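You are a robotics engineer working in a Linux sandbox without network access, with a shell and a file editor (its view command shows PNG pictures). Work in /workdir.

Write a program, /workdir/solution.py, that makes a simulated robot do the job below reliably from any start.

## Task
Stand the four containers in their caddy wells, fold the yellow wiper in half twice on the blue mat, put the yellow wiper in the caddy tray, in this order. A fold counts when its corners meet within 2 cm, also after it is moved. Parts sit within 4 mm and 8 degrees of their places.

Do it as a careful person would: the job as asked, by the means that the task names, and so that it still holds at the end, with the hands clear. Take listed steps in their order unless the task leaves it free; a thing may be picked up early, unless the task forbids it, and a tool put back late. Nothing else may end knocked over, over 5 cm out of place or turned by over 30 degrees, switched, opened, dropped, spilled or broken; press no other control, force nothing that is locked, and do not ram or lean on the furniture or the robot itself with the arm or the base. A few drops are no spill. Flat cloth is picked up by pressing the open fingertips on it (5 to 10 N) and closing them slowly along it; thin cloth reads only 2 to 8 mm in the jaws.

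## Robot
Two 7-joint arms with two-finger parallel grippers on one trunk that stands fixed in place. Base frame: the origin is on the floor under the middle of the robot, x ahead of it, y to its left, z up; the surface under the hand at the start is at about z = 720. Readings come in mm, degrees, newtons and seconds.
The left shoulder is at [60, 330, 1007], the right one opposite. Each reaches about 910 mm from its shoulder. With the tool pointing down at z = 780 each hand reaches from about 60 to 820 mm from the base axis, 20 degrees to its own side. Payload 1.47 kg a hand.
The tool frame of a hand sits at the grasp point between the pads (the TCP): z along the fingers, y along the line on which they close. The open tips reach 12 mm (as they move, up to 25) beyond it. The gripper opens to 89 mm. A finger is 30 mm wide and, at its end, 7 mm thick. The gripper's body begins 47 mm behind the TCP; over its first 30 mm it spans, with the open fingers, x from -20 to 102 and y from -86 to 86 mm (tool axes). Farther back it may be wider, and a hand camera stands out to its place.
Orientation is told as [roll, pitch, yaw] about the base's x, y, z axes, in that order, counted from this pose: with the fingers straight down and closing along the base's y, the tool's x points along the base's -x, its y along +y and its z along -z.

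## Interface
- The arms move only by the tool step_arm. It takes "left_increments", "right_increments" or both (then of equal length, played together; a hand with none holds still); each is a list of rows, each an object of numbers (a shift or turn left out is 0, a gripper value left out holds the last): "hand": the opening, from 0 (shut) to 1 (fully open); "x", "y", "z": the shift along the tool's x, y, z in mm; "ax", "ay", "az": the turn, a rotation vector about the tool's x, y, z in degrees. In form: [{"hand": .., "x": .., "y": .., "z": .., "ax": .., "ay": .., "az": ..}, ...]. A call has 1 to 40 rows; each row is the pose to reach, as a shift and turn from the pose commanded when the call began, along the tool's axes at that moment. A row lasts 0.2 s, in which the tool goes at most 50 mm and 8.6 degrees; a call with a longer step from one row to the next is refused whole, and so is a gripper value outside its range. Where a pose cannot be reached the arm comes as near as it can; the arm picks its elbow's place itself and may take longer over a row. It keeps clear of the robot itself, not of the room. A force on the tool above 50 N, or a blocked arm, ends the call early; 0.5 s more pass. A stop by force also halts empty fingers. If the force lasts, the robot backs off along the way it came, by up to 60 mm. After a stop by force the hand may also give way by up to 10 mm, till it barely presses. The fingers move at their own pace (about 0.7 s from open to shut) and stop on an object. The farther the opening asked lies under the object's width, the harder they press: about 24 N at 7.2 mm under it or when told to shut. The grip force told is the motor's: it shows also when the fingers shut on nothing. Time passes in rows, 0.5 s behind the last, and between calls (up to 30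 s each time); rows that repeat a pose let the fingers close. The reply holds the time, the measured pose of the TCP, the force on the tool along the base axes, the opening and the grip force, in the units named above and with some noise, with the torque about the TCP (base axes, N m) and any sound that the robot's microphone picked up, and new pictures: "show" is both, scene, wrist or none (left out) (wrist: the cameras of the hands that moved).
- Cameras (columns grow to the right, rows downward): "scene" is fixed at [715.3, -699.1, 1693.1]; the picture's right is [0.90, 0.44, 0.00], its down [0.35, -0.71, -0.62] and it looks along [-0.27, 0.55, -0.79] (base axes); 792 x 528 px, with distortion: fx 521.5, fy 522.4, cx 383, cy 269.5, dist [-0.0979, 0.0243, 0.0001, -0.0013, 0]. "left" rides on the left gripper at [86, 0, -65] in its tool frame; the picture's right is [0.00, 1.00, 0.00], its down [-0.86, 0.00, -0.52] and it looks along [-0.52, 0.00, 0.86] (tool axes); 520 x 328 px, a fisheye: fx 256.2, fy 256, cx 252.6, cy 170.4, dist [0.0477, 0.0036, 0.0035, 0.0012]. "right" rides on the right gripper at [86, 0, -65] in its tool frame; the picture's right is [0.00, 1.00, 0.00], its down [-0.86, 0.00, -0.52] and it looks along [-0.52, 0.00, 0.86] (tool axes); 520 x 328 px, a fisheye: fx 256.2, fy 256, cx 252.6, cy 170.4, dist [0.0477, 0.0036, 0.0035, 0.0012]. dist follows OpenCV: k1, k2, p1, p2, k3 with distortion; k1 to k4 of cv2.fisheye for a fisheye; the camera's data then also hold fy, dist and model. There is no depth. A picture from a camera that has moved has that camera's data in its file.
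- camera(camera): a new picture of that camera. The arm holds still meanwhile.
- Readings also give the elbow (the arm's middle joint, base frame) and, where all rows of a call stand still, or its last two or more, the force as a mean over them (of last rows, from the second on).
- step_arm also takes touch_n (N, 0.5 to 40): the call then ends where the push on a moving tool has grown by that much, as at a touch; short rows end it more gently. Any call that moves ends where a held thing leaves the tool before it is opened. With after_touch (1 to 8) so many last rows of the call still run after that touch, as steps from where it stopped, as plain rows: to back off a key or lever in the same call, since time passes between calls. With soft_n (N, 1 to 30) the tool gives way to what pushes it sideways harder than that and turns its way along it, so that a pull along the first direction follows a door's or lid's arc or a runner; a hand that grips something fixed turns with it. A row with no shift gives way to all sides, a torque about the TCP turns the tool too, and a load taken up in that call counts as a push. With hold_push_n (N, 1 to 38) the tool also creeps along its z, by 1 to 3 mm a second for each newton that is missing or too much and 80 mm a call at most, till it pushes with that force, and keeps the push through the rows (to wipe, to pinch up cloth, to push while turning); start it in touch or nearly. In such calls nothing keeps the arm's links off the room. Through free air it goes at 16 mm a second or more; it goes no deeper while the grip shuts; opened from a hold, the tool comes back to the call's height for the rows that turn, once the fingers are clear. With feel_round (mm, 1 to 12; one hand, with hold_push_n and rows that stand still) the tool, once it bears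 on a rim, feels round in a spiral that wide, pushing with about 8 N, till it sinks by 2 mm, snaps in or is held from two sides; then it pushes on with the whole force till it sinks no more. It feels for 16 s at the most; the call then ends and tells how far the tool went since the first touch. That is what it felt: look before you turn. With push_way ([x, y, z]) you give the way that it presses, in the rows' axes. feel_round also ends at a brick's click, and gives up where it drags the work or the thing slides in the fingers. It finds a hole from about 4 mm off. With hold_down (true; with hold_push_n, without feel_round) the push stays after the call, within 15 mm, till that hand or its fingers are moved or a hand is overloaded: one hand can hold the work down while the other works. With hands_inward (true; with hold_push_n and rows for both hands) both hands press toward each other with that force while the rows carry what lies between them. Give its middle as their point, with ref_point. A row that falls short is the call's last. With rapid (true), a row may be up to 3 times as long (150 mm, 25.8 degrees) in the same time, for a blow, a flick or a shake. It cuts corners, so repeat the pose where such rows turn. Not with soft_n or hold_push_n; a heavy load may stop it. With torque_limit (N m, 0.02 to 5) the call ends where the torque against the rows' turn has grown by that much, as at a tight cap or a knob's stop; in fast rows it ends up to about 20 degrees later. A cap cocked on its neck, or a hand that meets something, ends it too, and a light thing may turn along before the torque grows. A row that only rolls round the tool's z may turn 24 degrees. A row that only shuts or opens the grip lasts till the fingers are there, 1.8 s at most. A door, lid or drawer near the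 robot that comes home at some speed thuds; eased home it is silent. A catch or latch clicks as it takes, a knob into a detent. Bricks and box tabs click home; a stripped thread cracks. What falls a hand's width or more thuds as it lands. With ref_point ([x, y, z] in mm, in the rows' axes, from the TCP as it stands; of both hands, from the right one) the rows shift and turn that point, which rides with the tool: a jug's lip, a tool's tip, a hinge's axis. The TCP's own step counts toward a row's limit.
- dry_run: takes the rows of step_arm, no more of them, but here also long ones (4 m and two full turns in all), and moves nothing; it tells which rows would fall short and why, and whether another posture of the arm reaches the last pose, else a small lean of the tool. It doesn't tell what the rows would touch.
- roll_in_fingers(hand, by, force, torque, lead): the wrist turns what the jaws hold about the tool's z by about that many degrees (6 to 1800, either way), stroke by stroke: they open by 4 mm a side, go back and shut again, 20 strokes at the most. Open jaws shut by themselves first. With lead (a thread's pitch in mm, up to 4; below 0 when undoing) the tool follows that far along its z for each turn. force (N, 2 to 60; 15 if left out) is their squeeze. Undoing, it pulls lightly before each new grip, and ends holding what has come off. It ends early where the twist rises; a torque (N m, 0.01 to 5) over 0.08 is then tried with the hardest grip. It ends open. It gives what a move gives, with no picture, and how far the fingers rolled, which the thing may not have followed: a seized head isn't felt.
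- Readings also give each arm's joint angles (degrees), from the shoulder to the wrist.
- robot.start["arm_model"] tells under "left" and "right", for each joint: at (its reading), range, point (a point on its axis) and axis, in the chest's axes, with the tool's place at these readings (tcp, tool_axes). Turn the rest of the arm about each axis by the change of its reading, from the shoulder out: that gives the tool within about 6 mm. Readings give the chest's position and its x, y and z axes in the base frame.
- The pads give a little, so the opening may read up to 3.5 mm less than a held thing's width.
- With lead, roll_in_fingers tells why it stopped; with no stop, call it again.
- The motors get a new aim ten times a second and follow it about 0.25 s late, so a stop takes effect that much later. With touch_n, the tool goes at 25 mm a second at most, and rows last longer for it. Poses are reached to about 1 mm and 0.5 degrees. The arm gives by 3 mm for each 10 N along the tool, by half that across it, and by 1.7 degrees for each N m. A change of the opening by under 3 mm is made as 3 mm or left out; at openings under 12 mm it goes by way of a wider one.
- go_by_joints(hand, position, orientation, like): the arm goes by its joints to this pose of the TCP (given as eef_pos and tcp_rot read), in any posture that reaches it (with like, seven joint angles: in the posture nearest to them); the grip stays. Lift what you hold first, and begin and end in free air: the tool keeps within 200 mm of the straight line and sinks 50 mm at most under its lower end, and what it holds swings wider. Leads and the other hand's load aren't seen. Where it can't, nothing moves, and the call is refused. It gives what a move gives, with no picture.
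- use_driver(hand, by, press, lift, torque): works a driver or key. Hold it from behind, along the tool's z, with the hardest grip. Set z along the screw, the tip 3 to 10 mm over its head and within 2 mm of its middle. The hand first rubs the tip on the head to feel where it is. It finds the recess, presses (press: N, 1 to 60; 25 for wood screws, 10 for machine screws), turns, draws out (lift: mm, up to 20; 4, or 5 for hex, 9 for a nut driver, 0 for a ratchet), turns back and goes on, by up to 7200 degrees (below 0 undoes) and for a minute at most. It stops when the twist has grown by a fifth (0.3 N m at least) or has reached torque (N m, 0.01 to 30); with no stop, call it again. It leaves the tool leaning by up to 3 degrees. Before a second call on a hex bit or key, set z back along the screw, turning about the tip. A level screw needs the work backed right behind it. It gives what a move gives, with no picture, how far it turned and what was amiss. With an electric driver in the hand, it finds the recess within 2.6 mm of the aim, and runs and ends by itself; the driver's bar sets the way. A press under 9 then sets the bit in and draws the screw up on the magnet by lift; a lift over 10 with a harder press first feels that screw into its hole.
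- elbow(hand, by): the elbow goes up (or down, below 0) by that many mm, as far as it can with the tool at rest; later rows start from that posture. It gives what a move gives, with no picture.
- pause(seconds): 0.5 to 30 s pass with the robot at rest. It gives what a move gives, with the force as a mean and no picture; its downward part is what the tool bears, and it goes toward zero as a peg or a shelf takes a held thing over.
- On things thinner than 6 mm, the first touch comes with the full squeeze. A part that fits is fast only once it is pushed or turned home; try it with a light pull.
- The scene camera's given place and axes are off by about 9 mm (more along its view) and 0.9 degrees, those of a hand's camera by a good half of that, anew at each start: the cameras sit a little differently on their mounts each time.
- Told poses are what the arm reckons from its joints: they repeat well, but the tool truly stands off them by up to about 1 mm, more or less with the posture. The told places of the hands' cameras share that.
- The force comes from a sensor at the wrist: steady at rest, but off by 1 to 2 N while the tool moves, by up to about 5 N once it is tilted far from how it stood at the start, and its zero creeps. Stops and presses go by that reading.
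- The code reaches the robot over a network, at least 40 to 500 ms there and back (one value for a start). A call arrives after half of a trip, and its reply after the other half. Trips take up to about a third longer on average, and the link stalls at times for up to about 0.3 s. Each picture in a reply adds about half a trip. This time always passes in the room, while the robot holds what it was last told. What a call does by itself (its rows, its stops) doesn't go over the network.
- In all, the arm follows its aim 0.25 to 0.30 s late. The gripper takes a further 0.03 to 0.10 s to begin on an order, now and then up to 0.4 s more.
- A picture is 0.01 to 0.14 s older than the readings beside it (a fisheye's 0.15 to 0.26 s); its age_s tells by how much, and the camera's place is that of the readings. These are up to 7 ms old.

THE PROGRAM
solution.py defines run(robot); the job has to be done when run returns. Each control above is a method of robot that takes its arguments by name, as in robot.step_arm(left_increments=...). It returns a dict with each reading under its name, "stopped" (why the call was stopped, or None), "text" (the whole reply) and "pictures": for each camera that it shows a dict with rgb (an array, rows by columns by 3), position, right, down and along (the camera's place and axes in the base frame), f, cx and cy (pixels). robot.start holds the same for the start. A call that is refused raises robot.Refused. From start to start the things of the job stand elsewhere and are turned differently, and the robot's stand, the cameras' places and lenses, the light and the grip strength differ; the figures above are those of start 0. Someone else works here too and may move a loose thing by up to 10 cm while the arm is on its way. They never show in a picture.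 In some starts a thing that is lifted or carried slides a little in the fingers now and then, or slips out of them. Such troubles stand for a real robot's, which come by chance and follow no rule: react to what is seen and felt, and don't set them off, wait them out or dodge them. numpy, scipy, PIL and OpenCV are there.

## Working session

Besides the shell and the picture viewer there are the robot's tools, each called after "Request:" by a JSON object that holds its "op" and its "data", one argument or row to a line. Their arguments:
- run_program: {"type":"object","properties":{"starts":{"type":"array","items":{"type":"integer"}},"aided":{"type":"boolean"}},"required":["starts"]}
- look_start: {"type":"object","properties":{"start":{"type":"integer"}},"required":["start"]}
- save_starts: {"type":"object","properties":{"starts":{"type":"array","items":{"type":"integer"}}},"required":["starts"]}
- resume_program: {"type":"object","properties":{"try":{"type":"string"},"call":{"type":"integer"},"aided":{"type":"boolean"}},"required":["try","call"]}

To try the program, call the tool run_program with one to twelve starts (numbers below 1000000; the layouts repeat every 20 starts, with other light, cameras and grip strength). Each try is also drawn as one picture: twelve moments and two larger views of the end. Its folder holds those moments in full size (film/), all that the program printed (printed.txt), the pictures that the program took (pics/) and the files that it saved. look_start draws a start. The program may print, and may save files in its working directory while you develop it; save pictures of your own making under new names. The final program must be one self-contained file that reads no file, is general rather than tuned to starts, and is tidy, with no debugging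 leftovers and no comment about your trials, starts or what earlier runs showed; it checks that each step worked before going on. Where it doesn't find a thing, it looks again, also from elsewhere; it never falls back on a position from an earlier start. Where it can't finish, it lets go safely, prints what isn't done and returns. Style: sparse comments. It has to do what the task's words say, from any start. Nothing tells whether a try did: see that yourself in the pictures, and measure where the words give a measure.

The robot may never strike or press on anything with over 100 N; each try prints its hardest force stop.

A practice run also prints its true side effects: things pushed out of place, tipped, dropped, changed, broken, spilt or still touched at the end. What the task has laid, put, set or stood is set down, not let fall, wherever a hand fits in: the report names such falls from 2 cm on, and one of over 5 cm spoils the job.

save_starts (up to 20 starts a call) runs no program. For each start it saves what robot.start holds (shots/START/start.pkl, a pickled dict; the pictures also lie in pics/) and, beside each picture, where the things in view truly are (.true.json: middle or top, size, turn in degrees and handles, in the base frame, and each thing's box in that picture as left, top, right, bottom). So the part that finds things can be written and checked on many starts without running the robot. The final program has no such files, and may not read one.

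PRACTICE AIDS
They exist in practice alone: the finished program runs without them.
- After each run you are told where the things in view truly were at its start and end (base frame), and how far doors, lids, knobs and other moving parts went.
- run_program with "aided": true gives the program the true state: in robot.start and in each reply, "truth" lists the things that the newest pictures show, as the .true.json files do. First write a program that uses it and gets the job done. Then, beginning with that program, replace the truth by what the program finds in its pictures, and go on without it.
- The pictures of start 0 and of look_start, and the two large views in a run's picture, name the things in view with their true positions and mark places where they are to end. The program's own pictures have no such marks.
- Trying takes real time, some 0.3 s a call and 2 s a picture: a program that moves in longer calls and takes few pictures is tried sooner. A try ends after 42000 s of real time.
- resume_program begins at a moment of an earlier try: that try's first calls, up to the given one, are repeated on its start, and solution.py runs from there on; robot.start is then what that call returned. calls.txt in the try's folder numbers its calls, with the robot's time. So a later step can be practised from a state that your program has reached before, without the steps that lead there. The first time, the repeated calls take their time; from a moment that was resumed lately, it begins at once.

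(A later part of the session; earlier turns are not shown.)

```bash
cd /workdir; cat src/p1_base.py
```

```text
"""Stand four containers in their wells, fold the wiper twice and put it in the tray.

Lengths are in mm, angles in degrees, all in the base frame.
"""
import itertools
from collections import namedtuple

import cv2
import numpy as np
from scipy import ndimage
from scipy.optimize import least_squares
from scipy.spatial.transform import Rotation

HANDS = ("left", "right")
SIDE = {"left": 1, "right": -1}
SHOULDER = {"left": np.array([60.0, 330.0, 1007.0]), "right": np.array([60.0, -330.0, 1007.0])}
ARM_SPAN, WRIST_BACK, WRIST_SIDE = 649.0, 247.0, 76.0
CAMERA_MOUNT = np.array([86.0, 0.0, -65.0])
JAW_SPAN, FINGERTIP = 89.0, 24.0
MAT_Z, MAT_DEPTH = 720.0, 410.0
VIEW_PITCH = 19.0

# A tool pose: yaw 0 has the camera on the robot's side, pitch tips the fingers toward the camera, roll sideways.
Pose = namedtuple("Pose", "x y z yaw pitch roll", defaults=(0.0, 0.0))


class Trouble(Exception):
    """A step did not work and may be tried again."""


def heading(angle):
    return np.array([np.cos(np.radians(angle)), np.sin(np.radians(angle))])


def bearing(v):
    return np.degrees(np.arctan2(v[1], v[0]))


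def wrap(angle, period=360.0):
    return (angle + period / 2) % period - period / 2


def norm(v):
    return np.linalg.norm(v, axis=-1)


def unit(v):
    return v / max(norm(v), 1e-9)


def lift(xy, z):
    xy = np.asarray(xy, float)
    return np.concatenate([xy, np.broadcast_to(z, xy.shape[:-1])[..., None]], -1)


def tool_axes(yaw, pitch=0.0, roll=0.0):
    return Rotation.from_euler("xyz", [roll, pitch, yaw], degrees=True).as_matrix() @ np.diag([-1.0, 1.0, -1.0])


def turn_of(step):
    """At most how far the tool turns in a step from one pose to another."""
    return np.hypot(np.abs(step[..., 3]) + np.abs(step[..., 5]), step[..., 4])


def azimuth(hand, xy):
    return bearing(np.asarray(xy[:2]) - SHOULDER[hand][:2])


def wrist_turn(hand, pose):
    """Turn of the last joint from its middle, which has the camera pointing away from the shoulder."""
    return wrap(pose.yaw - azimuth(hand, pose) - 180)


def wound(hand, pose):
    """The pose, its yaw counted the way round that keeps the wrist off its stops."""
    return pose._replace(yaw=azimuth(hand, pose) + 180 + wrist_turn(hand, pose))


def arm_span(hand, pose):
    """The distance from the shoulder to the wrist."""
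    along = tool_axes(*pose[3:])[:, 2]
    q = np.array(pose[:3]) - WRIST_BACK * along - SHOULDER[hand]
    return np.hypot(q @ along, norm(q - (q @ along) * along) - WRIST_SIDE)


def reach_margin(hand, pose):
    return min(ARM_SPAN - arm_span(hand, pose), arm_span(hand, pose) - 170)


def reachable(hand, pose, margin=12.0, turn=155.0):
    return reach_margin(hand, pose) > margin and abs(wrist_turn(hand, pose)) < turn


def fingertips(pose):
    return pose[:3] + FINGERTIP * tool_axes(*pose[3:])[:, 2]


def tilted(pose, tilt):
    """The pose, tilted about the fingertips so that they point this way (degrees along x and y)."""
    axes = Rotation.from_rotvec([tilt[1], -tilt[0], 0], degrees=True).as_matrix() @ tool_axes(*pose[3:])
    roll, pitch, yaw = Rotation.from_matrix(axes * [-1, 1, -1]).as_euler("xyz", degrees=True)
    return Pose(*(fingertips(pose) - FINGERTIP * axes[:, 2]), pose.yaw + wrap(yaw - pose.yaw), pitch, roll)


def over_mat(xy, height, yaw):
    """The upright pose that has the fingertips this high over the mat."""
    return Pose(xy[0], xy[1], MAT_Z + FINGERTIP + height, yaw)


def within_reach(hand, pose):
    """The pose, tilted as far as the arm needs to reach it."""
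    for tilt in np.arange(0, 36, 1.0) * np.sign(arm_span(hand, pose) - ARM_SPAN / 2):
        found = tilted(pose, tilt * heading(azimuth(hand, pose)))
        if 205 < arm_span(hand, found) < ARM_SPAN - 15:
            break
    return found


def view_pose(xy, height, yaw, pitch=VIEW_PITCH):
    """The pose that puts the hand's camera this high over a point of the mat."""
    return Pose(*(lift(xy, MAT_Z + height) - tool_axes(yaw, pitch) @ CAMERA_MOUNT), yaw, pitch)


class View:
    """A fisheye picture with its camera; `mount` corrects the camera's told place and axes."""

    def __init__(self, picture, mount=np.zeros(6)):
        self.picture = picture
        self.rgb = np.asarray(picture["rgb"], np.float32)
        self.remount(mount)

    def remount(self, mount):
        told = np.array([self.picture[k] for k in ("right", "down", "along")], float).T
        self.origin = np.array(self.picture["position"], float) + told @ mount[:3]
        self.axes = told @ Rotation.from_rotvec(mount[3:], degrees=True).as_matrix()

    def _radius(self, t):
        k, s = self.picture["dist"], t * t
        return t * (1 + s * (k[0] + s * (k[1] + s * (k[2] + s * k[3]))))

    def project(self, points):
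        c, q = self.picture, (np.asarray(points, float) - self.origin) @ self.axes
        r = np.maximum(np.hypot(q[..., 0], q[..., 1]), 1e-9)
        scale = self._radius(np.arctan2(r, q[..., 2])) / r
        return q[..., :2] * scale[..., None] * [c["f"], c["fy"]] + [c["cx"], c["cy"]]

    def rays(self, pixels):
        c = self.picture
        q = (np.asarray(pixels, float) - [c["cx"], c["cy"]]) / [c["f"], c["fy"]]
        r = np.maximum(norm(q), 1e-9)
        grid = np.linspace(0, 1.5, 600)
        t = np.interp(r, self._radius(grid), grid)
        return lift(q * (np.sin(t) / r)[..., None], np.cos(t)) @ self.axes.T

    def on_plane(self, pixels, z):
        d = self.rays(pixels)
        return self.origin[:2] + d[..., :2] * ((z - self.origin[2]) / np.minimum(d[..., 2], -1e-3))[..., None]

    def sees(self, points, border):
        uv = self.project(points)
        return np.all((uv > border) & (uv < np.array(self.rgb.shape[1::-1]) - border), -1)

    def sample(self, image, points):
        """The image's values at these points of the room, zero outside the picture."""
        uv = self.project(points)
        count = uv.size // 2
        padded = np.zeros((-(-count // 512) * 512, 2), np.float32)
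        padded[:count] = uv.reshape(-1, 2)
        out = cv2.remap(image, padded.reshape(-1, 512, 2), None, cv2.INTER_LINEAR)
        return out.reshape((-1,) + image.shape[2:])[:count].reshape(uv.shape[:-1] + image.shape[2:])


class Arms:
    """Straight moves in the base frame, for one hand or both."""

    def __init__(self, robot):
        self.robot = robot
        self.state = robot.start

    def read(self, hand, name):
        return np.array(self.state[f"{hand}_{name}"], float)

    def frame(self, hand):
        roll, pitch, yaw = self.read(hand, "tcp_rot")
        return self.read(hand, "eef_pos"), tool_axes(yaw, pitch, roll)

    def pose(self, hand):
        """The measured pose, its yaw counted the way that the wrist is wound."""
        position, (roll, pitch, yaw) = self.read(hand, "eef_pos"), self.read(hand, "tcp_rot")
        wound = azimuth(hand, position) + 180 + SIDE[hand] * self.read(hand, "joint angles")[6]
        return Pose(*position, wound + wrap(yaw - wound), pitch, roll)

    def width(self, hand):
        return float(self.read(hand, "grip_width"))

    def rows(self, hand, poses, opening=None):
        position, axes = self.frame(hand)
        rows = []
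        for pose in poses:
            shift = axes.T @ (np.array(pose[:3]) - position)
            turn = Rotation.from_matrix(axes.T @ tool_axes(*pose[3:])).as_rotvec(degrees=True)
            rows.append(dict(zip(("x", "y", "z", "ax", "ay", "az"), map(float, [*shift, *turn]))))
            if opening is not None:
                rows[-1]["hand"] = float(np.clip(opening / JAW_SPAN, 0, 1))
        return rows

    def send(self, rows, **options):
        try:
            self.state = self.robot.step_arm(**{f"{h}_increments": r for h, r in rows.items()}, **options)
        except self.robot.Refused as refusal:
            raise Trouble(f"a move was refused ({refusal})") from refusal
        short(self)  #D
        return self.state["stopped"]

    def play(self, tracks, opening=None, **options):
        """Pass through these poses, one a row, with rows put in where a step is too long."""
        paths = np.array([[self.pose(h), *track] for h, track in tracks.items()])
        paths[..., 3] = np.unwrap(paths[..., 3], period=360)
        steps = np.diff(paths, axis=1)
        parts = 1 + np.maximum(norm(steps[..., :3]) / 49.5, turn_of(steps) / 8.4).max(0).astype(int)
        paths = paths[:, :1] + np.cumsum(np.repeat(steps / parts[:, None], parts, 1), 1)
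        for first in range(0, paths.shape[1], 40):
            stopped = self.send({h: self.rows(h, p[first:first + 40], opening) for h, p in zip(tracks, paths)}, **options)
            if stopped:
                return stopped
        return None

    def move(self, goals, speed=200.0, opening=None, rest=0, **options):
        """Go straight to the goals."""
        legs, steps = {}, 1
        for hand, goal in goals.items():
            legs[hand] = start, end = np.array([self.pose(hand), wound(hand, goal)])
            steps = max(steps, norm(end[:3] - start[:3]) / (0.2 * speed), turn_of(end - start) / 8)
        shares = np.r_[np.linspace(0, 1, int(np.ceil(steps)) + 1)[1:], np.ones(rest)]
        return self.play({h: [Pose(*(a + (b - a) * s)) for s in shares] for h, (a, b) in legs.items()},
                         opening, **options)

    def go(self, goals, **options):
        stopped = self.move(goals, **options)
        short = [h for h, goal in goals.items() if norm(self.read(h, "eef_pos") - goal[:3]) > 8]
        if stopped or short:
            raise Trouble(f"a move ended early ({stopped or 'out of reach'})")

    def rise(self, hands, z, **options):
        low = {h: self.pose(h)._replace(z=z) for h in hands if self.pose(h).z < z - 2}
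        low = {h: pose if reach_margin(h, pose) > 8 else within_reach(h, pose) for h, pose in low.items()}
        if low:
            self.move(low, **options)

    def grip(self, hands, opening):
        return self.send({h: [{"hand": float(np.clip(opening / JAW_SPAN, 0, 1))}] for h in hands})

    def feel_down(self, hand, z, force=4.0, speed=12.0):
        """Lower the hand to z or to a touch; tells whether it touched."""
        return bool(self.move({hand: self.pose(hand)._replace(z=z)}, speed=speed, touch_n=force))

    def park(self, hands):
        """Bring the hands to their own sides, with the elbows up."""
        homes = {h: Pose(380.0, 550.0 if h == "left" else -480.0, 1020.0, 180.0) for h in hands}
        away = [h for h in hands if norm(self.read(h, "eef_pos") - homes[h][:3]) > 10]
        self.rise(away, 930.0)
        if away:
            self.move({h: homes[h] for h in away}, speed=240)
        for hand in away:
            if abs(self.read(hand, "joint angles")[2]) > 35 or norm(self.read(hand, "eef_pos") - homes[hand][:3]) > 10:
                like = [-SIDE[hand] * azimuth(hand, homes[hand]), -20, 0, 125, 0, 75, 0]
                try:
                    self.state = self.robot.go_by_joints(hand=hand, position=list(homes[hand][:3]),
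                                                         orientation=[0, 0, 180], like=[float(a) for a in like])
                except self.robot.Refused:
                    pass
```

```bash
cd /workdir; sed -n 1,480p src/p4_cloth.py
```

```text
# ---------------------------------------------------------------- the wiper

PINCH_OPENING, ONE_LAYER = 44.0, 2.9
HANG_HEIGHT = 312.0
SPREAD_ROUNDS, FOLD_TRIES = 12, 6

# The fingertips of both hands, on a line that runs from the right to the left one. `left` and `right` are the yaws
# counted from that line, so that 0 and 180 have the cameras face each other; `lean` tips the fingers across the line
# and `splay` toward each other.
Pair = namedtuple("Pair", "x y line gap height left right lean splay", defaults=(0.0, 0.0))

# A place to take the wiper: `out` points away from the cloth, `belief` is how likely it is one of its own corners.
Hold = namedtuple("Hold", "tip out depth belief")


def pair_poses(pair):
    poses = {}
    for hand in HANDS:
        out = SIDE[hand] * heading(pair.line)
        upright = over_mat(pair[:2] + pair.gap / 2 * out, pair.height, pair.line + getattr(pair, hand))
        poses[hand] = tilted(upright, pair.lean * heading(pair.line - 90) - pair.splay * out)
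    return poses


def pair_of(left, right):
    middle, across = (fingertips(left) + fingertips(right)) / 2, (fingertips(left) - fingertips(right))[:2]
    line = wrap(bearing(across) - 90) + 90
    return Pair(*middle[:2], line, norm(across), middle[2] - MAT_Z, left.yaw - line, right.yaw - line)


def shifted(pair, ahead, **changes):
    """The pair, moved across its line."""
    x, y = np.array(pair[:2]) + ahead * heading(pair.line - 90)
    return pair._replace(x=x, y=y, **changes)


def splay_for(gap):
    return 0.3 * max(236 - gap, 0)


def hands_apart(poses):
    """Whether two upright hands, each taken as four discs, keep clear of each other and of the other arm."""
    for hand, other in itertools.permutations(HANDS):
        arm = np.linspace(SHOULDER[other][:2], poses[other][:2], 20)
        if norm(arm - poses[hand][:2]).min() < 0.6 * (arm_span(other, poses[other]) - 350):
            return False
    centres, radii = np.array([(0, 0), (-68, 0), (0, 62), (0, -62)]), np.array([60, 44, 30, 30])
    left, right = (pose[:2] + turned(centres, pose.yaw) for pose in poses.values())
    return (norm(left[:, None] - right) > radii[:, None] + radii).all()


class Wiper:
    """Looks at the wiper and handles it with one hand or both."""

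    def __init__(self, bench):
        self.bench, self.arms = bench, bench.arms
        self.spot = bench.heap.mean(0) if len(bench.heap) else np.array([bench.middle, 0.0])
        self.near_edge = bench.middle - MAT_DEPTH / 2
        bench.heap = np.zeros((0, 2))

    @property
    def lane(self):
        """The y at which the open wiper lies clear of the caddy."""
        return max(0.0, self.bench.caddy[1] + 340)

    def look(self, hands=HANDS):
        """The wiper's outline, from over its middle."""
        elsewhere = [np.array([self.bench.middle - 30, y]) for y in (-250, 300, 30)]
        for attempt in range(7):
            options = [(h, view_pose(self.spot, 400 + 10 * attempt, yaw)) for h in hands for yaw in (180, 150, 210)]
            hand, pose = max(options, key=lambda o: min(reach_margin(*o), 40) - 0.1 * abs(o[1].yaw - 180) - SIDE[o[0]])
            self.make_room([h for h in HANDS if h != hand], self.spot[1])
            view = self.bench.look_from({hand: within_reach(hand, pose)})[hand]
            try:
                outline = Outline(view, self.spot, self.near_edge, self.bench.ground(self.spot) + 2)
            except Trouble:
                if not elsewhere:
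                    raise
                self.spot = elsewhere.pop()
                continue
            shift, self.spot = norm(outline.middle - self.spot), outline.middle
            show(outline)  #D
            if shift < 90 and (outline.whole or attempt > 2):
                return outline
        raise Trouble("the wiper cannot be seen whole")

    def make_room(self, hands, y):
        """Take these hands well to their own sides of y."""
        aside = {h: self.arms.pose(h)._replace(x=400, y=y + 350 * SIDE[h], z=980, pitch=0, roll=0) for h in hands
                 if SIDE[h] * (self.arms.pose(h).y - y) < 330}
        self.arms.rise(aside, TRAVEL_Z)
        if aside:
            self.arms.move({h: p._replace(yaw=azimuth(h, p) + 180 + np.clip(wrist_turn(h, p), -110, 110))
                            for h, p in aside.items()}, speed=240)

    def held(self, hand):
        return 0.7 < self.arms.width(hand) < 16

    def can_touch(self, hand, pose, opening=PINCH_OPENING):
        bench = self.bench
        return (reachable(hand, pose, 8, 150) and pose.x > self.near_edge + 8
                and bench.clearance([pose], opening, bench.obstacles())[0] > 4)

    def can_take(self, pair):
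        return all(self.can_touch(h, pose) for h, pose in pair_poses(pair).items())

    def reach_down(self, poses, opening):
        """Bring the fingertips to poses just over the wiper, from above."""
        arms = self.arms
        over = {h: p._replace(z=TRAVEL_Z) for h, p in poses.items()}
        if len(poses) == 2:
            pair = pair_of(*over.values())
            over = pair_poses(pair._replace(gap=max(pair.gap, 250)))
        arms.rise(poses, TRAVEL_Z)
        arms.go({h: within_reach(h, p) for h, p in over.items()}, opening=opening, speed=240)
        arms.go({h: p._replace(z=p.z + 45) for h, p in poses.items()})
        arms.go(poses, speed=90)

    def press(self, hands, push):
        """Press the fingertips down and close them slowly."""
        arms = self.arms
        for _ in range(3):
            start = max(arms.width(h) for h in hands)
            ramp = np.r_[[start] * 4, np.arange(start - 7, 13, -7), 0]
            if not arms.send({h: [{"hand": min(float(w) / JAW_SPAN, 1.0)} for w in ramp] for h in hands}, hold_push_n=push):
                break
        if min(arms.read(h, "gripper_force") for h in hands) < 12:
            arms.grip(hands, 0)
        note("  press", {h: (arms.width(h), float(arms.pose(h).z)) for h in hands})  #D

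    def pinch(self, poses, opening=PINCH_OPENING, push=8):
        self.reach_down(poses, opening)
        self.press(poses, push)
        if not all(self.held(h) for h in poses):
            raise Trouble("the fingers gathered no cloth")

    def draw(self, hand, poses, speed=80.0):
        """Move one hand through these poses, holding the wiper."""
        for pose in poses:
            self.arms.go({hand: within_reach(hand, pose)}, speed=speed)
            if not self.held(hand):
                raise Trouble("the wiper slipped out")

    def pair(self):
        return pair_of(*(self.arms.pose(h) for h in HANDS))

    def sweep(self, pairs, speed=110.0):
        """Move both hands through these places, holding the wiper."""
        tracks = {h: [] for h in HANDS}
        for a, b in zip(np.array(pairs), np.array(pairs[1:])):
            way = Pair(*(b - a))
            turn = max(abs(way.line + way.left), abs(way.line + way.right), abs(way.line)) + norm(way[-2:])
            steps = int(np.ceil(max(norm([way.x, way.y, way.gap, way.height]) / (0.2 * speed), turn / 6, 1)))
            for share in np.linspace(0, 1, steps + 1)[1:]:
                for hand, pose in pair_poses(Pair(*(a + (b - a) * share))).items():
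                    tracks[hand].append(within_reach(hand, pose))
        self.spot = np.array(pairs[-1][:2])
        if self.arms.play(tracks) or not all(self.held(h) for h in HANDS):
            raise Trouble("the wiper slipped out")
        if any(norm(self.arms.read(h, "eef_pos") - tracks[h][-1][:3]) > 14 for h in HANDS):
            raise Trouble("the hands fell short")

    def over_the_edge(self, hang, low):
        """The way down in front of the bench and back over its edge, which wipes out hems and pleats."""
        back = hang._replace(x=self.near_edge - 45, line=90, lean=-22)
        return [back, back._replace(height=low), shifted(back, 150, height=min(low, 70))]

    def release(self, hands, opening=22.0):
        self.arms.grip(hands, opening)
        self.arms.rise(hands, TRAVEL_Z)

    def let_go(self):
        """Draw whatever is still held down onto the mat and open the hands."""
        arms = self.arms
        holding = [h for h in HANDS if self.held(h) and arms.pose(h).z > 790]
        free = [h for h in HANDS if h not in holding]
        if free:
            self.release(free, PINCH_OPENING)
        if holding:
            poses = {h: arms.pose(h) for h in holding}
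            middle = np.mean([fingertips(p) for p in poses.values()], 0)
            shift = np.array([min(self.bench.middle, 560), self.lane + 60]) - middle[:2]
            shift = shift * min(1, (middle[2] - MAT_Z) / max(norm(shift), 1))
            self.make_room(free, middle[1] + shift[1] / 2)
            arms.move({h: within_reach(h, Pose(*(p[:2] + shift), 765, *p[3:])) for h, p in poses.items()}, speed=110)
            self.spot = middle[:2] + shift / 2
            self.release(holding, PINCH_OPENING)
        arms.park(HANDS)


class Spreading:
    """Lays the wiper out. Hung from both hands and drawn onto the mat, it trails a corner for the next round."""

    def __init__(self, wiper):
        self.wiper, self.arms, self.bench = wiper, wiper.arms, wiper.bench
        self.chance = np.random.default_rng(0)
        self.forget()

    def forget(self):
        self.trailing, self.let_go_at, self.bad_spots = np.zeros(2), [], []

    def holds(self, outline):
        """The tips of the outline, and places along it that are no corner."""
        found, points = [], outline.points
        for corner in outline.corners():
            belief = corner.quality
            if self.trailing.any() and corner.tip @ self.trailing > (points @ self.trailing).max() - 18:
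                belief = min(belief + 0.4, 1)
            for spot, earlier in self.let_go_at:
                if norm(corner.tip - spot) < 45:
                    belief = 0.25 * belief + 0.65 * earlier
            found.append(Hold(corner.tip, bearing(-corner.legs.sum(0)), 14 + 6 * (1 - corner.quality), belief))
        normals = bearing((np.roll(points, -20, 0) - np.roll(points, 20, 0)).T) - 90
        found += [Hold(p, out, 24, 0.0) for p, out in zip(points[::45], normals[::45])
                  if outline.at(outline.depth, [p - 24 * heading(out)])[0] > 17]
        return [hold for hold in found if all(norm(hold.tip - spot) > 55 for spot in self.bad_spots)]

    def grips(self, hand, holds):
        """The poses in which this hand can take these holds."""
        poses = [(hold, over_mat(hold.tip - hold.depth * heading(hold.out), 8, hold.out + flip))
                 for hold in holds for flip in (0, 180)]
        return [(hold, wound(hand, pose)) for hold, pose in poses if self.wiper.can_touch(hand, pose)]

    @staticmethod
    def across_the_mat(pair):
        """The pair with its line along y, as far as the wrists can turn along."""
        return pair._replace(line=90, left=np.clip(pair.left, -50, 186), right=np.clip(pair.right, -6, 230))

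    @staticmethod
    def way(holds, take):
        """The way along x to lay the wiper so that a corner which is held does not end up turned over."""
        best = max(holds, key=lambda hold: hold.belief)
        return -1 if best.belief > 0.5 and np.sin(np.radians(best.out - take.line)) > 0.25 else 1

    def worth(self, left, right):
        """How much nearer to lying flat a round with these two holds is likely to bring the wiper."""
        span = left.tip - right.tip
        low, high = sorted([left.belief, right.belief])
        slants = wrap(np.array([left.out - bearing(span), bearing(-span) - right.out]))
        edge = abs(norm(span) - 286) < 20 and np.all(np.abs(slants - 45 * np.sign(slants[0])) < 26)
        again = all(any(norm(hold.tip - spot) < 45 for spot, _ in self.let_go_at) for hold in (left, right))
        second = (low - 0.3) * (2.0 if edge else 0.5) if norm(span) < CLOTH + 12 else 0
        return (high + max(second, 0.05 * low) + 0.2 * edge - 0.5 * again - max(norm(span) - 345, 0) / 100
                - max(200 - norm(span), 0) / 200 + 0.03 * self.chance.normal())

    def choose(self, outline):
        """The best holds and poses for both hands."""
        holds, best = self.holds(outline), (-np.inf, None)
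        for (left, left_pose), (right, right_pose) in itertools.product(*(self.grips(h, holds) for h in HANDS)):
            span = np.subtract(left_pose[:2], right_pose[:2])
            score = self.worth(left, right) + 0.15 * unit(span)[1]
            poses = {"left": left_pose, "right": right_pose}
            if score > best[0] and norm(span) > 145 and span[1] > 190 - 0.8 * norm(span) and hands_apart(poses):
                take = pair_of(left_pose, right_pose)
                twist = np.abs(np.subtract(self.across_the_mat(take), take)[5:]).sum()
                score -= twist / 200 + 0.12 * (self.way((left, right), take) < 0)
                if score > best[0]:
                    best = score, ({"left": left, "right": right}, poses)
        return best[1]

    def take(self, holds, poses):
        """Pinch both holds; tells whether they are worth keeping, which a wad of layers is not."""
        wiper, arms = self.wiper, self.arms
        wiper.reach_down(poses, PINCH_OPENING)
        wiper.press(HANDS, 7)
        for hand, hold in holds.items():
            if arms.width(hand) < 1.3:
                arms.rise([hand], 775, opening=PINCH_OPENING)
                arms.go({hand: over_mat(poses[hand][:2] - 10 * heading(hold.out), 8, poses[hand].yaw)}, speed=60)
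                wiper.press([hand], 9)
        thick = [hold.tip for hand, hold in holds.items()
                 if not wiper.held(hand) or arms.width(hand) > ONE_LAYER + 2 * len(self.bad_spots) + 2 * (hold.belief < 0.5)]
        if thick:
            self.bad_spots += thick
            wiper.release(HANDS, 34)
        return not thick

    def stretch(self, pair):
        """Draw the hands apart till the cloth between them is taut."""
        def pull():
            return (self.arms.read("right", "force") - self.arms.read("left", "force"))[:2] @ heading(pair.line) / 2
        slack = pull()
        while pull() - slack < 0.9 and pair.gap < 385:
            wider = pair._replace(gap=pair.gap + (6 if 245 < pair.gap < 285 else 10))
            self.wiper.sweep([pair, wider], 60)
            pair = wider
        note("  stretch", pair.gap, pull(), slack)  #D
        return pair._replace(gap=pair.gap - 7)

    def hang_and_lay(self, holds):
        """Let the wiper hang taut, then draw it onto the mat."""
        wiper = self.wiper
        take = wiper.pair()
        high = take._replace(x=np.clip(take.x, 400, 560), height=190, gap=take.gap - 15, splay=splay_for(take.gap - 15))
        hang = self.across_the_mat(high)._replace(x=min(high.x, 500), y=wiper.lane, height=HANG_HEIGHT)
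        wiper.sweep([take, take._replace(height=50, splay=high.splay), high, hang], 130)
        hang = self.stretch(hang)
        peek("hang")  #D
        whole_edge = min(hold.belief for hold in holds.values()) > 0.5 and 245 < hang.gap < 285
        upper_face = self.way(holds.values(), take)
        way = 1 if whole_edge else upper_face
        note("  way", way, upper_face)  #D
        end = hang._replace(y=hang.y + max(hang.gap - 270, 0) / 2, splay=splay_for(hang.gap), height=20)
        if way > 0:
            path = wiper.over_the_edge(end._replace(height=HANG_HEIGHT), 120)
            end = end._replace(x=min(wiper.near_edge + 310, 705))
        else:
            end = end._replace(x=max(wiper.near_edge + 38, 295))
            path = [shifted(end, 330, height=296), shifted(end, 290, height=272), shifted(end, 17, height=24)]
        wiper.sweep([hang, *path, end])
        self.arms.grip(HANDS, 11 + max(self.arms.width(h) for h in HANDS))
        clear = pair_poses(shifted(end, 24 * way, gap=end.gap + 48, height=12))
        self.arms.move({h: within_reach(h, pose) for h, pose in clear.items()}, speed=40)
        wiper.release(HANDS, 34)
        wiper.spot = np.array(shifted(end, -way * 125)[:2])
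        self.forget()
        self.trailing = np.array([-way, 0])
        self.let_go_at = [(pose[:2], holds[h].belief * (1 if way == upper_face else 0.3)) for h, pose in pair_poses(end).items()]

    def toss(self, outline, toward):
        """Lift the wiper by its top layer, near this place, so that its folds fall open, and draw it onto the mat."""
        wiper = self.wiper
        spots = plane_grid(outline.middle, 150, 10.0).reshape(-1, 2)
        spots = spots[outline.at(outline.depth, spots) > min(28, 0.7 * outline.depth.max())]
        options = ((hand, over_mat(spot, 12, yaw)) for spot in spots[np.argsort(norm(spots - toward))]
                   for hand in HANDS for yaw in (180, 270 - 22 * SIDE[hand], 90 - 22 * SIDE[hand]))
        hand, pose = next((o for o in options if wiper.can_touch(*o)), (None, None))
        if hand is None:
            raise Trouble("the wiper cannot be taken where it lies")
        wiper.make_room([h for h in HANDS if h != hand], SIDE[hand] * min(SIDE[hand] * pose.y, SIDE[hand] * wiper.lane - 100))
        wiper.pinch({hand: pose}, push=6)
        x, y, way = min(self.bench.middle, 570), wiper.lane + 60, SIDE[hand]
        path = [(pose[:2], 200), ((x, y - way * 150), 385), ((x, y - way * 130), 340), ((x, y + way * 190), 10)]
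        wiper.draw(hand, [over_mat(spot, height, pose.yaw) for spot, height in path], 140)
        wiper.release([hand], PINCH_OPENING)
        self.forget()
        wiper.spot, self.trailing, self.let_go_at = np.array([x, y]), np.array([0, -way]), [(path[-1][0], 0.3)]

    def midline(self, outline):
        """The pair at both ends of the middle line, if a whole edge was wiped and the wiper lies flat from there on."""
        tips = sorted((c.tip for c in outline.corners() if c.quality > 0.4), key=lambda tip: tip[0])[:2]
        if self.trailing[0] >= 0 or len(tips) < 2 or abs(norm(tips[0] - tips[1]) - CLOTH) > 9:
            return None
        tips.sort(key=lambda tip: -tip[1])
        ends = []
        for tip, way in zip(tips, (-1, 1)):
            side = np.roll(outline.points, -norm(outline.points - tip).argmin(), 0)[::way]
            ends.append([side[np.argmax(norm(side - tip) > length)] for length in (CLOTH / 2 - 1, 205)])
        (left, _), (right, _) = ends
        take = Pair(*(left + right) / 2, bearing(left - right), norm(left - right) - 28, 8, 180, 180)
        note("  midline?", norm(tips[0] - tips[1]), norm(np.subtract(*ends)), np.array(take))  #D
        flat = np.all(np.abs(norm(np.subtract(*ends)) - CLOTH + 8) < (12, 20))
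        return take if flat and self.wiper.can_take(take) else None

    def run(self):
        """Spread the wiper till it can be folded; gives the pair that takes it for that."""
        wiper, areas = self.wiper, []
        for count in range(SPREAD_ROUNDS):
            outline = wiper.look()
            take = self.midline(outline)
            if take:
                self.forget()
                return take
            if not self.bad_spots:
                areas.append(outline.area / CLOTH ** 2)
            stuck = len(areas) > 2 and np.ptp(areas[-3:]) < 0.03 or len(self.bad_spots) > 4
            choice = None if stuck or self.bench.in_tray(outline.middle, -40) else self.choose(outline)
            note("ROUND", count, "area", outline.area / CLOTH ** 2, "t", self.arms.state["t"], choice and [(h.tip.round().tolist(), round(h.out), round(float(h.belief), 2)) for h in choice[0].values()], stuck)  #D
            try:
                if choice is None:
                    areas = []
                    self.toss(outline, outline.middle)
                elif self.take(*choice):
                    self.hang_and_lay(choice[0])
            except Trouble as trouble:
                note("TROUBLE", str(trouble), self.arms.state["t"]); dump(self.arms)  #D
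                if choice:
                    self.bad_spots.append(min(choice[0].values(), key=lambda hold: hold.belief).tip)
                wiper.let_go()
        raise Trouble("the wiper does not lie flat")


class Folding:
    """Folds the wiper in half by lifting it at both ends of the fold line and laying the halves down together."""

    def __init__(self, wiper):
        self.wiper, self.arms = wiper, wiper.arms

    def first(self, take):
        """Leaves a strip that points away from the robot, with the fold on its right."""
        wiper = self.wiper
        wiper.pinch(pair_poses(take))
        hang = take._replace(height=158, gap=CLOTH - 30)
        wiper.sweep([wiper.pair(), hang], 80)
        peek("fold hang")  #D
        radius, pivot = 228, max(wiper.lane - 80, 1.6 * (wiper.near_edge - 364))
        high, low, _ = wiper.over_the_edge(hang._replace(y=pivot + radius), 55)
        arc = [Pair(*((low.x, pivot) + radius * heading(line)), line, *low[3:]) for line in np.linspace(90, 12, 14)]
        end = shifted(arc[-1], 50, height=12, lean=-25)
        wiper.sweep([hang, high, low], 120)
        wiper.sweep([*arc, end], 90)
        wiper.release(HANDS)
        wiper.spot = np.array(shifted(end, -62)[:2])

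    def pinch_both_layers(self, hand, pose, thickness):
        for opening in (52, 68, 84):
            self.arms.go({hand: pose._replace(z=800)}, opening=opening)
            self.arms.go({hand: pose}, speed=90)
            self.wiper.press([hand], 7)
            self.wiper.bench.look("left"); tell("pinched " + hand)  #D
            if self.arms.width(hand) > thickness:
                return
            self.arms.grip([hand], 22)
        raise Trouble("the fingers did not get both layers")

    def second(self):
        """Leaves a packet with the new fold on its far side."""
        wiper, arms = self.wiper, self.arms
        middle, turn, size = wiper.look().rectangle()
        take = Pair(*(middle - 1.5 * heading(turn + 90)), turn + 90, size[1] - 37, 8, 180, 0)
        if np.any(np.abs(size - [CLOTH + 1, CLOTH / 2]) > 10) or not wiper.can_take(take):
            raise Trouble("the first fold is uneven")
        left, right = pair_poses(take).values()
        arms.go({"left": over_mat(left[:2] + 135 * heading(take.line), 156, left.yaw),
                 "right": within_reach("right", right._replace(z=TRAVEL_Z))}, speed=240)
        self.pinch_both_layers("right", right, ONE_LAYER)
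        self.pinch_both_layers("left", left, ONE_LAYER + 0.6)
        take = take._replace(splay=4.5)
        arms.go(pair_poses(take._replace(height=55)), speed=60)
        hang = take._replace(height=158)
        wiper.sweep([take._replace(height=55), hang], 80)
        peek("fold hang")  #D
        high, low, _ = wiper.over_the_edge(hang._replace(y=wiper.lane + 120), 55)
        wiper.sweep([hang, high, low, shifted(low, 70), shifted(low, 130, height=14, lean=-30)], 80)
        self.uncurl()

    def uncurl(self):
        """Bend the overhanging corners down with the left hand while the right one draws them onto the mat."""
        wiper, arms = self.wiper, self.arms
        y, yaw = fingertips(arms.pose("left"))[1] + 10, arms.pose("left").yaw
        peek("overhang")  #D
        arms.grip(["left"], 22)
        arms.rise(["left"], 800, speed=100)
        for ahead, height, speed in ((8, 55, 120), (8, 12, 90), (-20, 12, 50), (-20, -20, 40)):
            arms.go({"left": over_mat((wiper.near_edge + ahead, y), height, yaw)}, speed=speed, opening=0)
        wiper.bench.look("left"); tell("bent %s" % arms.read("left", "force"))  #D
        left, right = (arms.pose(h) for h in HANDS)
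        arms.go({"left": left._replace(y=left.y - 90), "right": right._replace(x=right.x + 90, y=right.y - 90)}, speed=50)
        wiper.spot = fingertips(arms.pose("right"))[:2] + (-55, 55)
        wiper.release(HANDS)


class Packet:
    """The twice folded wiper. Its diagonal runs from the closed corner to the tip, where the four loose ones lie."""

    def __init__(self, wiper):
        self.wiper, self.arms, self.bench = wiper, wiper.arms, wiper.bench
        self.diagonal = 135.0
        self.outline = self.tip = None

    def is_square(self):
        self.outline = self.wiper.look()
        _, turn, size = self.outline.rectangle()
        self.diagonal += wrap(turn + 45 - self.diagonal, 90)
        self.tip = self.outline.tips(self.diagonal).mean(0)
        note("  PACKET size", size, "diagonal", self.diagonal, "true", stack3(self))  #D
        return np.all(np.abs(size - CLOTH / 2) < 22)

    def at_tip(self, depth, height):
        return over_mat(self.tip - depth * heading(self.diagonal), height, self.diagonal)

    def measure(self, hand):
        """How far the corners are fanned out, seen from above, and how far one stands up, seen from low down."""
        bench, out, ground = self.bench, heading(self.diagonal), self.bench.ground(self.tip) + 1
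        self.wiper.make_room([h for h in HANDS if h != hand], self.tip[1])
        above, low = (bench.look_from({hand: within_reach(hand, pose)}, rise=False)[hand]
                      for pose in (view_pose(self.tip, 175, self.diagonal), self.at_tip(75, 42)))
        tips, cast = (Outline(view, self.tip, self.wiper.near_edge - 60, ground).tips(self.diagonal) for view in (above, low))
```

```bash
cd /workdir; sed -n 480,600p src/p4_cloth.py; cat dev/dbg.py
```

```text
        tips, cast = (Outline(view, self.tip, self.wiper.near_edge - 60, ground).tips(self.diagonal) for view in (above, low))
        self.tip = tips.mean(0)
        seen = (cast @ out).max()
        curl = (seen - (tips @ out).max()) * (low.origin[2] - ground) / (seen - low.origin[:2] @ out)
        bench.look_from({hand: within_reach(hand, view_pose(self.tip + 90 * out, 170, self.diagonal, 35))}, rise=False)  #D
        note("  MEASURE v%d fan" % _D["n"], norm(tips[0] - tips[1]), "curl", curl, "true", stack3(self))  #D
        return norm(tips[0] - tips[1]), curl

    def gather(self, fan):
        """Push the corners together from both sides, and lift them a little so that the layers follow."""
        opening = min(fan + 50, JAW_SPAN)
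        pose = self.at_tip(9, 1 - 7 * (opening > 80))
        if not self.wiper.can_touch("left", pose, opening):
            raise Trouble("the wiper's corners cannot be reached")
        self.wiper.pinch({"left": pose}, opening, 4)
        self.wiper.draw("left", [self.at_tip(3, 45), self.at_tip(-3, 3)], 60)
        self.arms.grip(["left"], 50)
        self.arms.rise(["left"], 800)

    def smooth(self):
        """Stroke corners that stand up down toward the tip."""
        for depth, height, speed in ((36, 50, 200), (36, 11, 90), (8, 8, 40)):
            self.arms.go({"left": self.at_tip(depth, height)._replace(yaw=self.diagonal + 90)}, speed=speed, opening=0)
        self.arms.send({"left": [{"z": 0.0}] * 8}, hold_push_n=1.8)
        self.arms.rise(["left"], 800)

    def tidy(self):
        """Bring the four corners together; tells whether they meet."""
        fan, curl = self.measure("left")
        for limit in (12, 13, 14, 15):
            if np.hypot(fan, curl) < limit or fan > 65:
                break
            if fan > max(curl, 9):
                self.gather(fan)
                self.measure("left")  #D
            self.smooth()
            fan, curl = self.measure("left")
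        return np.hypot(fan, curl) < 17

    def store(self):
        """Draw the wiper by its closed corner low over the rim into the tray; tells whether it lies there folded."""
        wiper, bench = self.wiper, self.bench
        spot = self.outline.tips(self.diagonal + 180).mean(0) + 13 * heading(self.diagonal)
        wiper.make_room(["left"], spot[1])
        wiper.pinch({"right": over_mat(spot, 6, self.diagonal)}, 70, 4)
        wiper.draw("right", [over_mat(spot, 30, self.diagonal)], 50)
        for goal in bench.caddy[:2] + turned([(-45, 190), (-40, -20), (-10, -58), (36, -72)], bench.caddy[2]):
            way, track = bearing(spot - goal), []
            spots = np.linspace(spot, goal, int(norm(goal - spot) / 14) + 2)
            for spot in spots[1:]:
                self.diagonal += np.degrees(norm(spots[1] - spots[0]) / 125) * np.sin(np.radians(way - self.diagonal))
                track.append(tilted(over_mat(spot, 36, self.diagonal), (12, 0)))
            wiper.spot = spot + 85 * heading(self.diagonal)
            if self.arms.play({"right": track}) or not wiper.held("right"):
                raise Trouble("the wiper slipped out")
        wiper.draw("right", [track[-1]._replace(z=track[-1].z - 24)], 40)
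        wiper.release(["right"], 40)
        return self.is_square() and bench.in_tray(self.outline.points, -4).all() and np.hypot(*self.measure("right")) < 19


def fold_and_store(bench):
    """Tells whether the wiper lies folded in the tray; a fold that has not come out is shaken open and made again."""
    wiper = Wiper(bench)
    spreading, folding = Spreading(wiper), Folding(wiper)
    for attempt in range(FOLD_TRIES):
        try:
            take = spreading.run()
            note("FLAT", wiper.arms.state["t"])  #D
            folding.first(take)
            folding.second()
            packet = Packet(wiper)
            if packet.is_square() and packet.tidy() and packet.is_square() and packet.store():
                return True
            note("REDO", wiper.arms.state["t"])  #D
            if attempt < FOLD_TRIES - 1:
                spreading.toss(packet.outline, packet.tip)
        except Trouble as trouble:
            note("TROUBLE", str(trouble), wiper.arms.state["t"]); dump(wiper.arms)  #D
            print(f"Trying again, since {trouble}.")
            spreading.forget()
            wiper.let_go()
    return False


# ---------------------------------------------------------------- the job

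def do_job(bench, to_do):
    """Work off the steps in their order, striking each from the list once it is seen to be done."""
    for shift in (0, 70, -40, 130):
        try:
            bench.survey(shift)
            break
        except Trouble as trouble:
            print(f"Looking again, since {trouble}.")
    else:
        raise Trouble("the mat and the caddy were not found")
    containers = Containers(bench)
    containers.run()
    save_bench(bench); note("CLOTH", len(bench.seated), bench.arms.state["t"], bench.middle, bench.caddy)  #D
    for container in bench.seated:
        del to_do[container]
    if len(bench.seated) == len(CONTAINERS) and fold_and_store(bench):
        del to_do["wiper"]
        containers.confirm()
        to_do.update({c: f"the {c.name} has left its well" for c in CONTAINERS if c not in bench.seated})


def run(robot):
    bench = Bench(robot)
    to_do = {c: f"the {c.name} does not stand in its well" for c in CONTAINERS}
    to_do["wiper"] = "the wiper does not lie folded in the tray"
    try:
        do_job(bench, to_do)
    except (Trouble, robot.Refused) as trouble:
        print(f"Giving up, since {trouble}.")
        Containers(bench).empty_hands()
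    bench.arms.park(HANDS)
    note("RESULT", not to_do, bench.arms.state["t"])  #D
    print("Not done: " + "; ".join(to_do.values()) + "." if to_do else "Done.")


import pickle, time
np.set_printoptions(precision=1, suppress=True, linewidth=200)
_log = open("log.txt", "w")
_D = dict(n=0, truth={}, t0=time.time())
def note(*a):
    print(*[("%.2f" % x if isinstance(x, (float, np.floating)) else x) for x in a], file=_log, flush=True)
def keep(hand, reply, mount):
    _D["n"] += 1
    for t in reply.get("truth") or []:
        _D["truth"][t["name"]] = t
    pickle.dump((reply["pictures"][hand], mount, reply.get("truth")), open("v%03d_%s.pkl" % (_D["n"], hand), "wb"))
def off(c, spot):
    t = _D["truth"].get(c.name)
    return "v%d" % _D["n"], (np.round(spot - t["centre"][:2], 1).tolist() if t else None)
def corners_true():
    t = _D["truth"].get("yellow wiper")
    return np.array(t["own_corners"]) if t else None
def tell(tag):
    C = corners_true()
    if C is not None:
        note("  T", tag, str(C.astype(int).tolist()).replace(" ", ""), "d", str(np.r_[norm(C - np.roll(C, -1, 0)), norm(C[:2] - C[2:])].round().astype(int).tolist()).replace(" ", ""), _D["truth"]["yellow wiper"]["lies_open"])
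def peek(tag):
    if _D.get("aided"):
        r = _D["robot"].camera(camera="scene")
        for t in r.get("truth") or []:
            _D["truth"][t["name"]] = t
        tell(tag)
_look = Bench.look
def _look2(self, hand):
    _D["robot"], _D["aided"] = self.robot, "truth" in self.robot.start
    _D["view"] = _look(self, hand)
    return _D["view"]
Bench.look = _look2
def show(o):
    import sys; tag = sys._getframe(2).f_code.co_name; tag = sys._getframe(3).f_code.co_name if tag == 'look' else tag
    v = _D["view"]; c = o.middle; H = 225
    im = np.ascontiguousarray(v.sample(v.rgb, lift(plane_grid(c, H, 1.0), 722))[::-1, ::-1, ::-1]).astype(np.uint8)
    px = lambda p: (int(round(H - (p[1] - c[1]))), int(round(H - (p[0] - c[0]))))
    for k in o.corners():
        cv2.putText(im, "%d" % (k.quality * 100), px(k.tip - 16 * k.legs.sum(0) + [-5, 10]), 0, .5, (255, 255, 255), 1)
    C = corners_true()
    for i, p in enumerate(C if C is not None else []):
        cv2.circle(im, px(p), 2, (0, 0, 255), -1); cv2.putText(im, str(i), px(p + [3, -3, 0]), 0, .5, (0, 0, 255), 1)
    cv2.putText(im, "v%d %s (%d,%d)" % (_D["n"], tag, *c), (3, 16), 0, .55, (0, 255, 0), 2)
    cv2.imwrite("c%03d.png" % _D["n"], im)
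    tell("v%d %s" % (_D["n"], tag))
def save_bench(b):
    pickle.dump((b.mounts, b.middle, b.caddy, b.heap), open("bench.pkl", "wb"))
def load_bench(robot, path):
    b = Bench(robot)
    b.arms.state = robot.pause(seconds=0.5)
    b.mounts, b.middle, b.caddy, b.heap = pickle.load(open(path, "rb"))
    b.seated = set(CONTAINERS)
    _D["robot"], _D["aided"] = robot, "truth" in robot.start
    return b
def pairs_true(tag):
    C = corners_true()
    if C is not None:
        note("  P", tag, {"%d%d" % (i, j): (C[i] - C[j]).astype(int).tolist() for i in range(4) for j in range(i) if norm(C[i] - C[j]) < 70})
def dump(arms, tag=""):
    note("  DUMP", tag, arms.state["stopped"], [l for l in arms.state["text"].split("\n") if not l.startswith(("left_", "right_", "chest", "t:", "left joints", "right joints"))])
    for h in HANDS:
        note("    ", h, np.array(arms.pose(h)), arms.read(h, "joint angles"), arms.read(h, "elbow"), arms.width(h))
def pick_case(cases, first):
    import os
    case = cases[int(os.path.basename(os.getcwd())[:3]) - first]
    note("case", case)
    return case
def short(arms):
    for l in arms.state["text"].split("\n"):
        if "out of reach" in l or "left the tool" in l or "blocked" in l:
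            note("  SHORT", l.replace("out of reach, approached as far as the arm can", "")[:150], [np.round(arms.pose(h)).astype(int).tolist() for h in HANDS], "t", arms.state["t"])
def stack_true(p):
    C = corners_true()
    return None if C is None else (turned(C[:, :2] - p.tip, -p.diagonal).T.round().astype(int).tolist(), round(true_gap()))
def true_gap():
    C = corners_true()
    return norm(C[:, None] - C).max()
def closeups(p):
    if not p.bench.in_tray(p.middle, -60) and p.fan < 50 and np.all(np.abs(p.size - 148) < 28):
        for d in (-130, 0, 130):
            p.arms.move({"right": within_reach("right", view_pose(p.tip + d * heading(p.diagonal), 165, p.diagonal + 90))}, rest=2, speed=240)
            p.bench.look("right")
        note("  closeups", _D["n"] - 2)
def my_start():
    import os
    return int(os.getcwd().split("start")[-1])
def stack3(p):
    C = corners_true()
    if C is None: return None
    d = C - C.mean(0)
    return np.vstack([turned(d[:, :2], -p.diagonal).T, C[:, 2] - 720]).round().astype(int).tolist(), round(true_gap())
```

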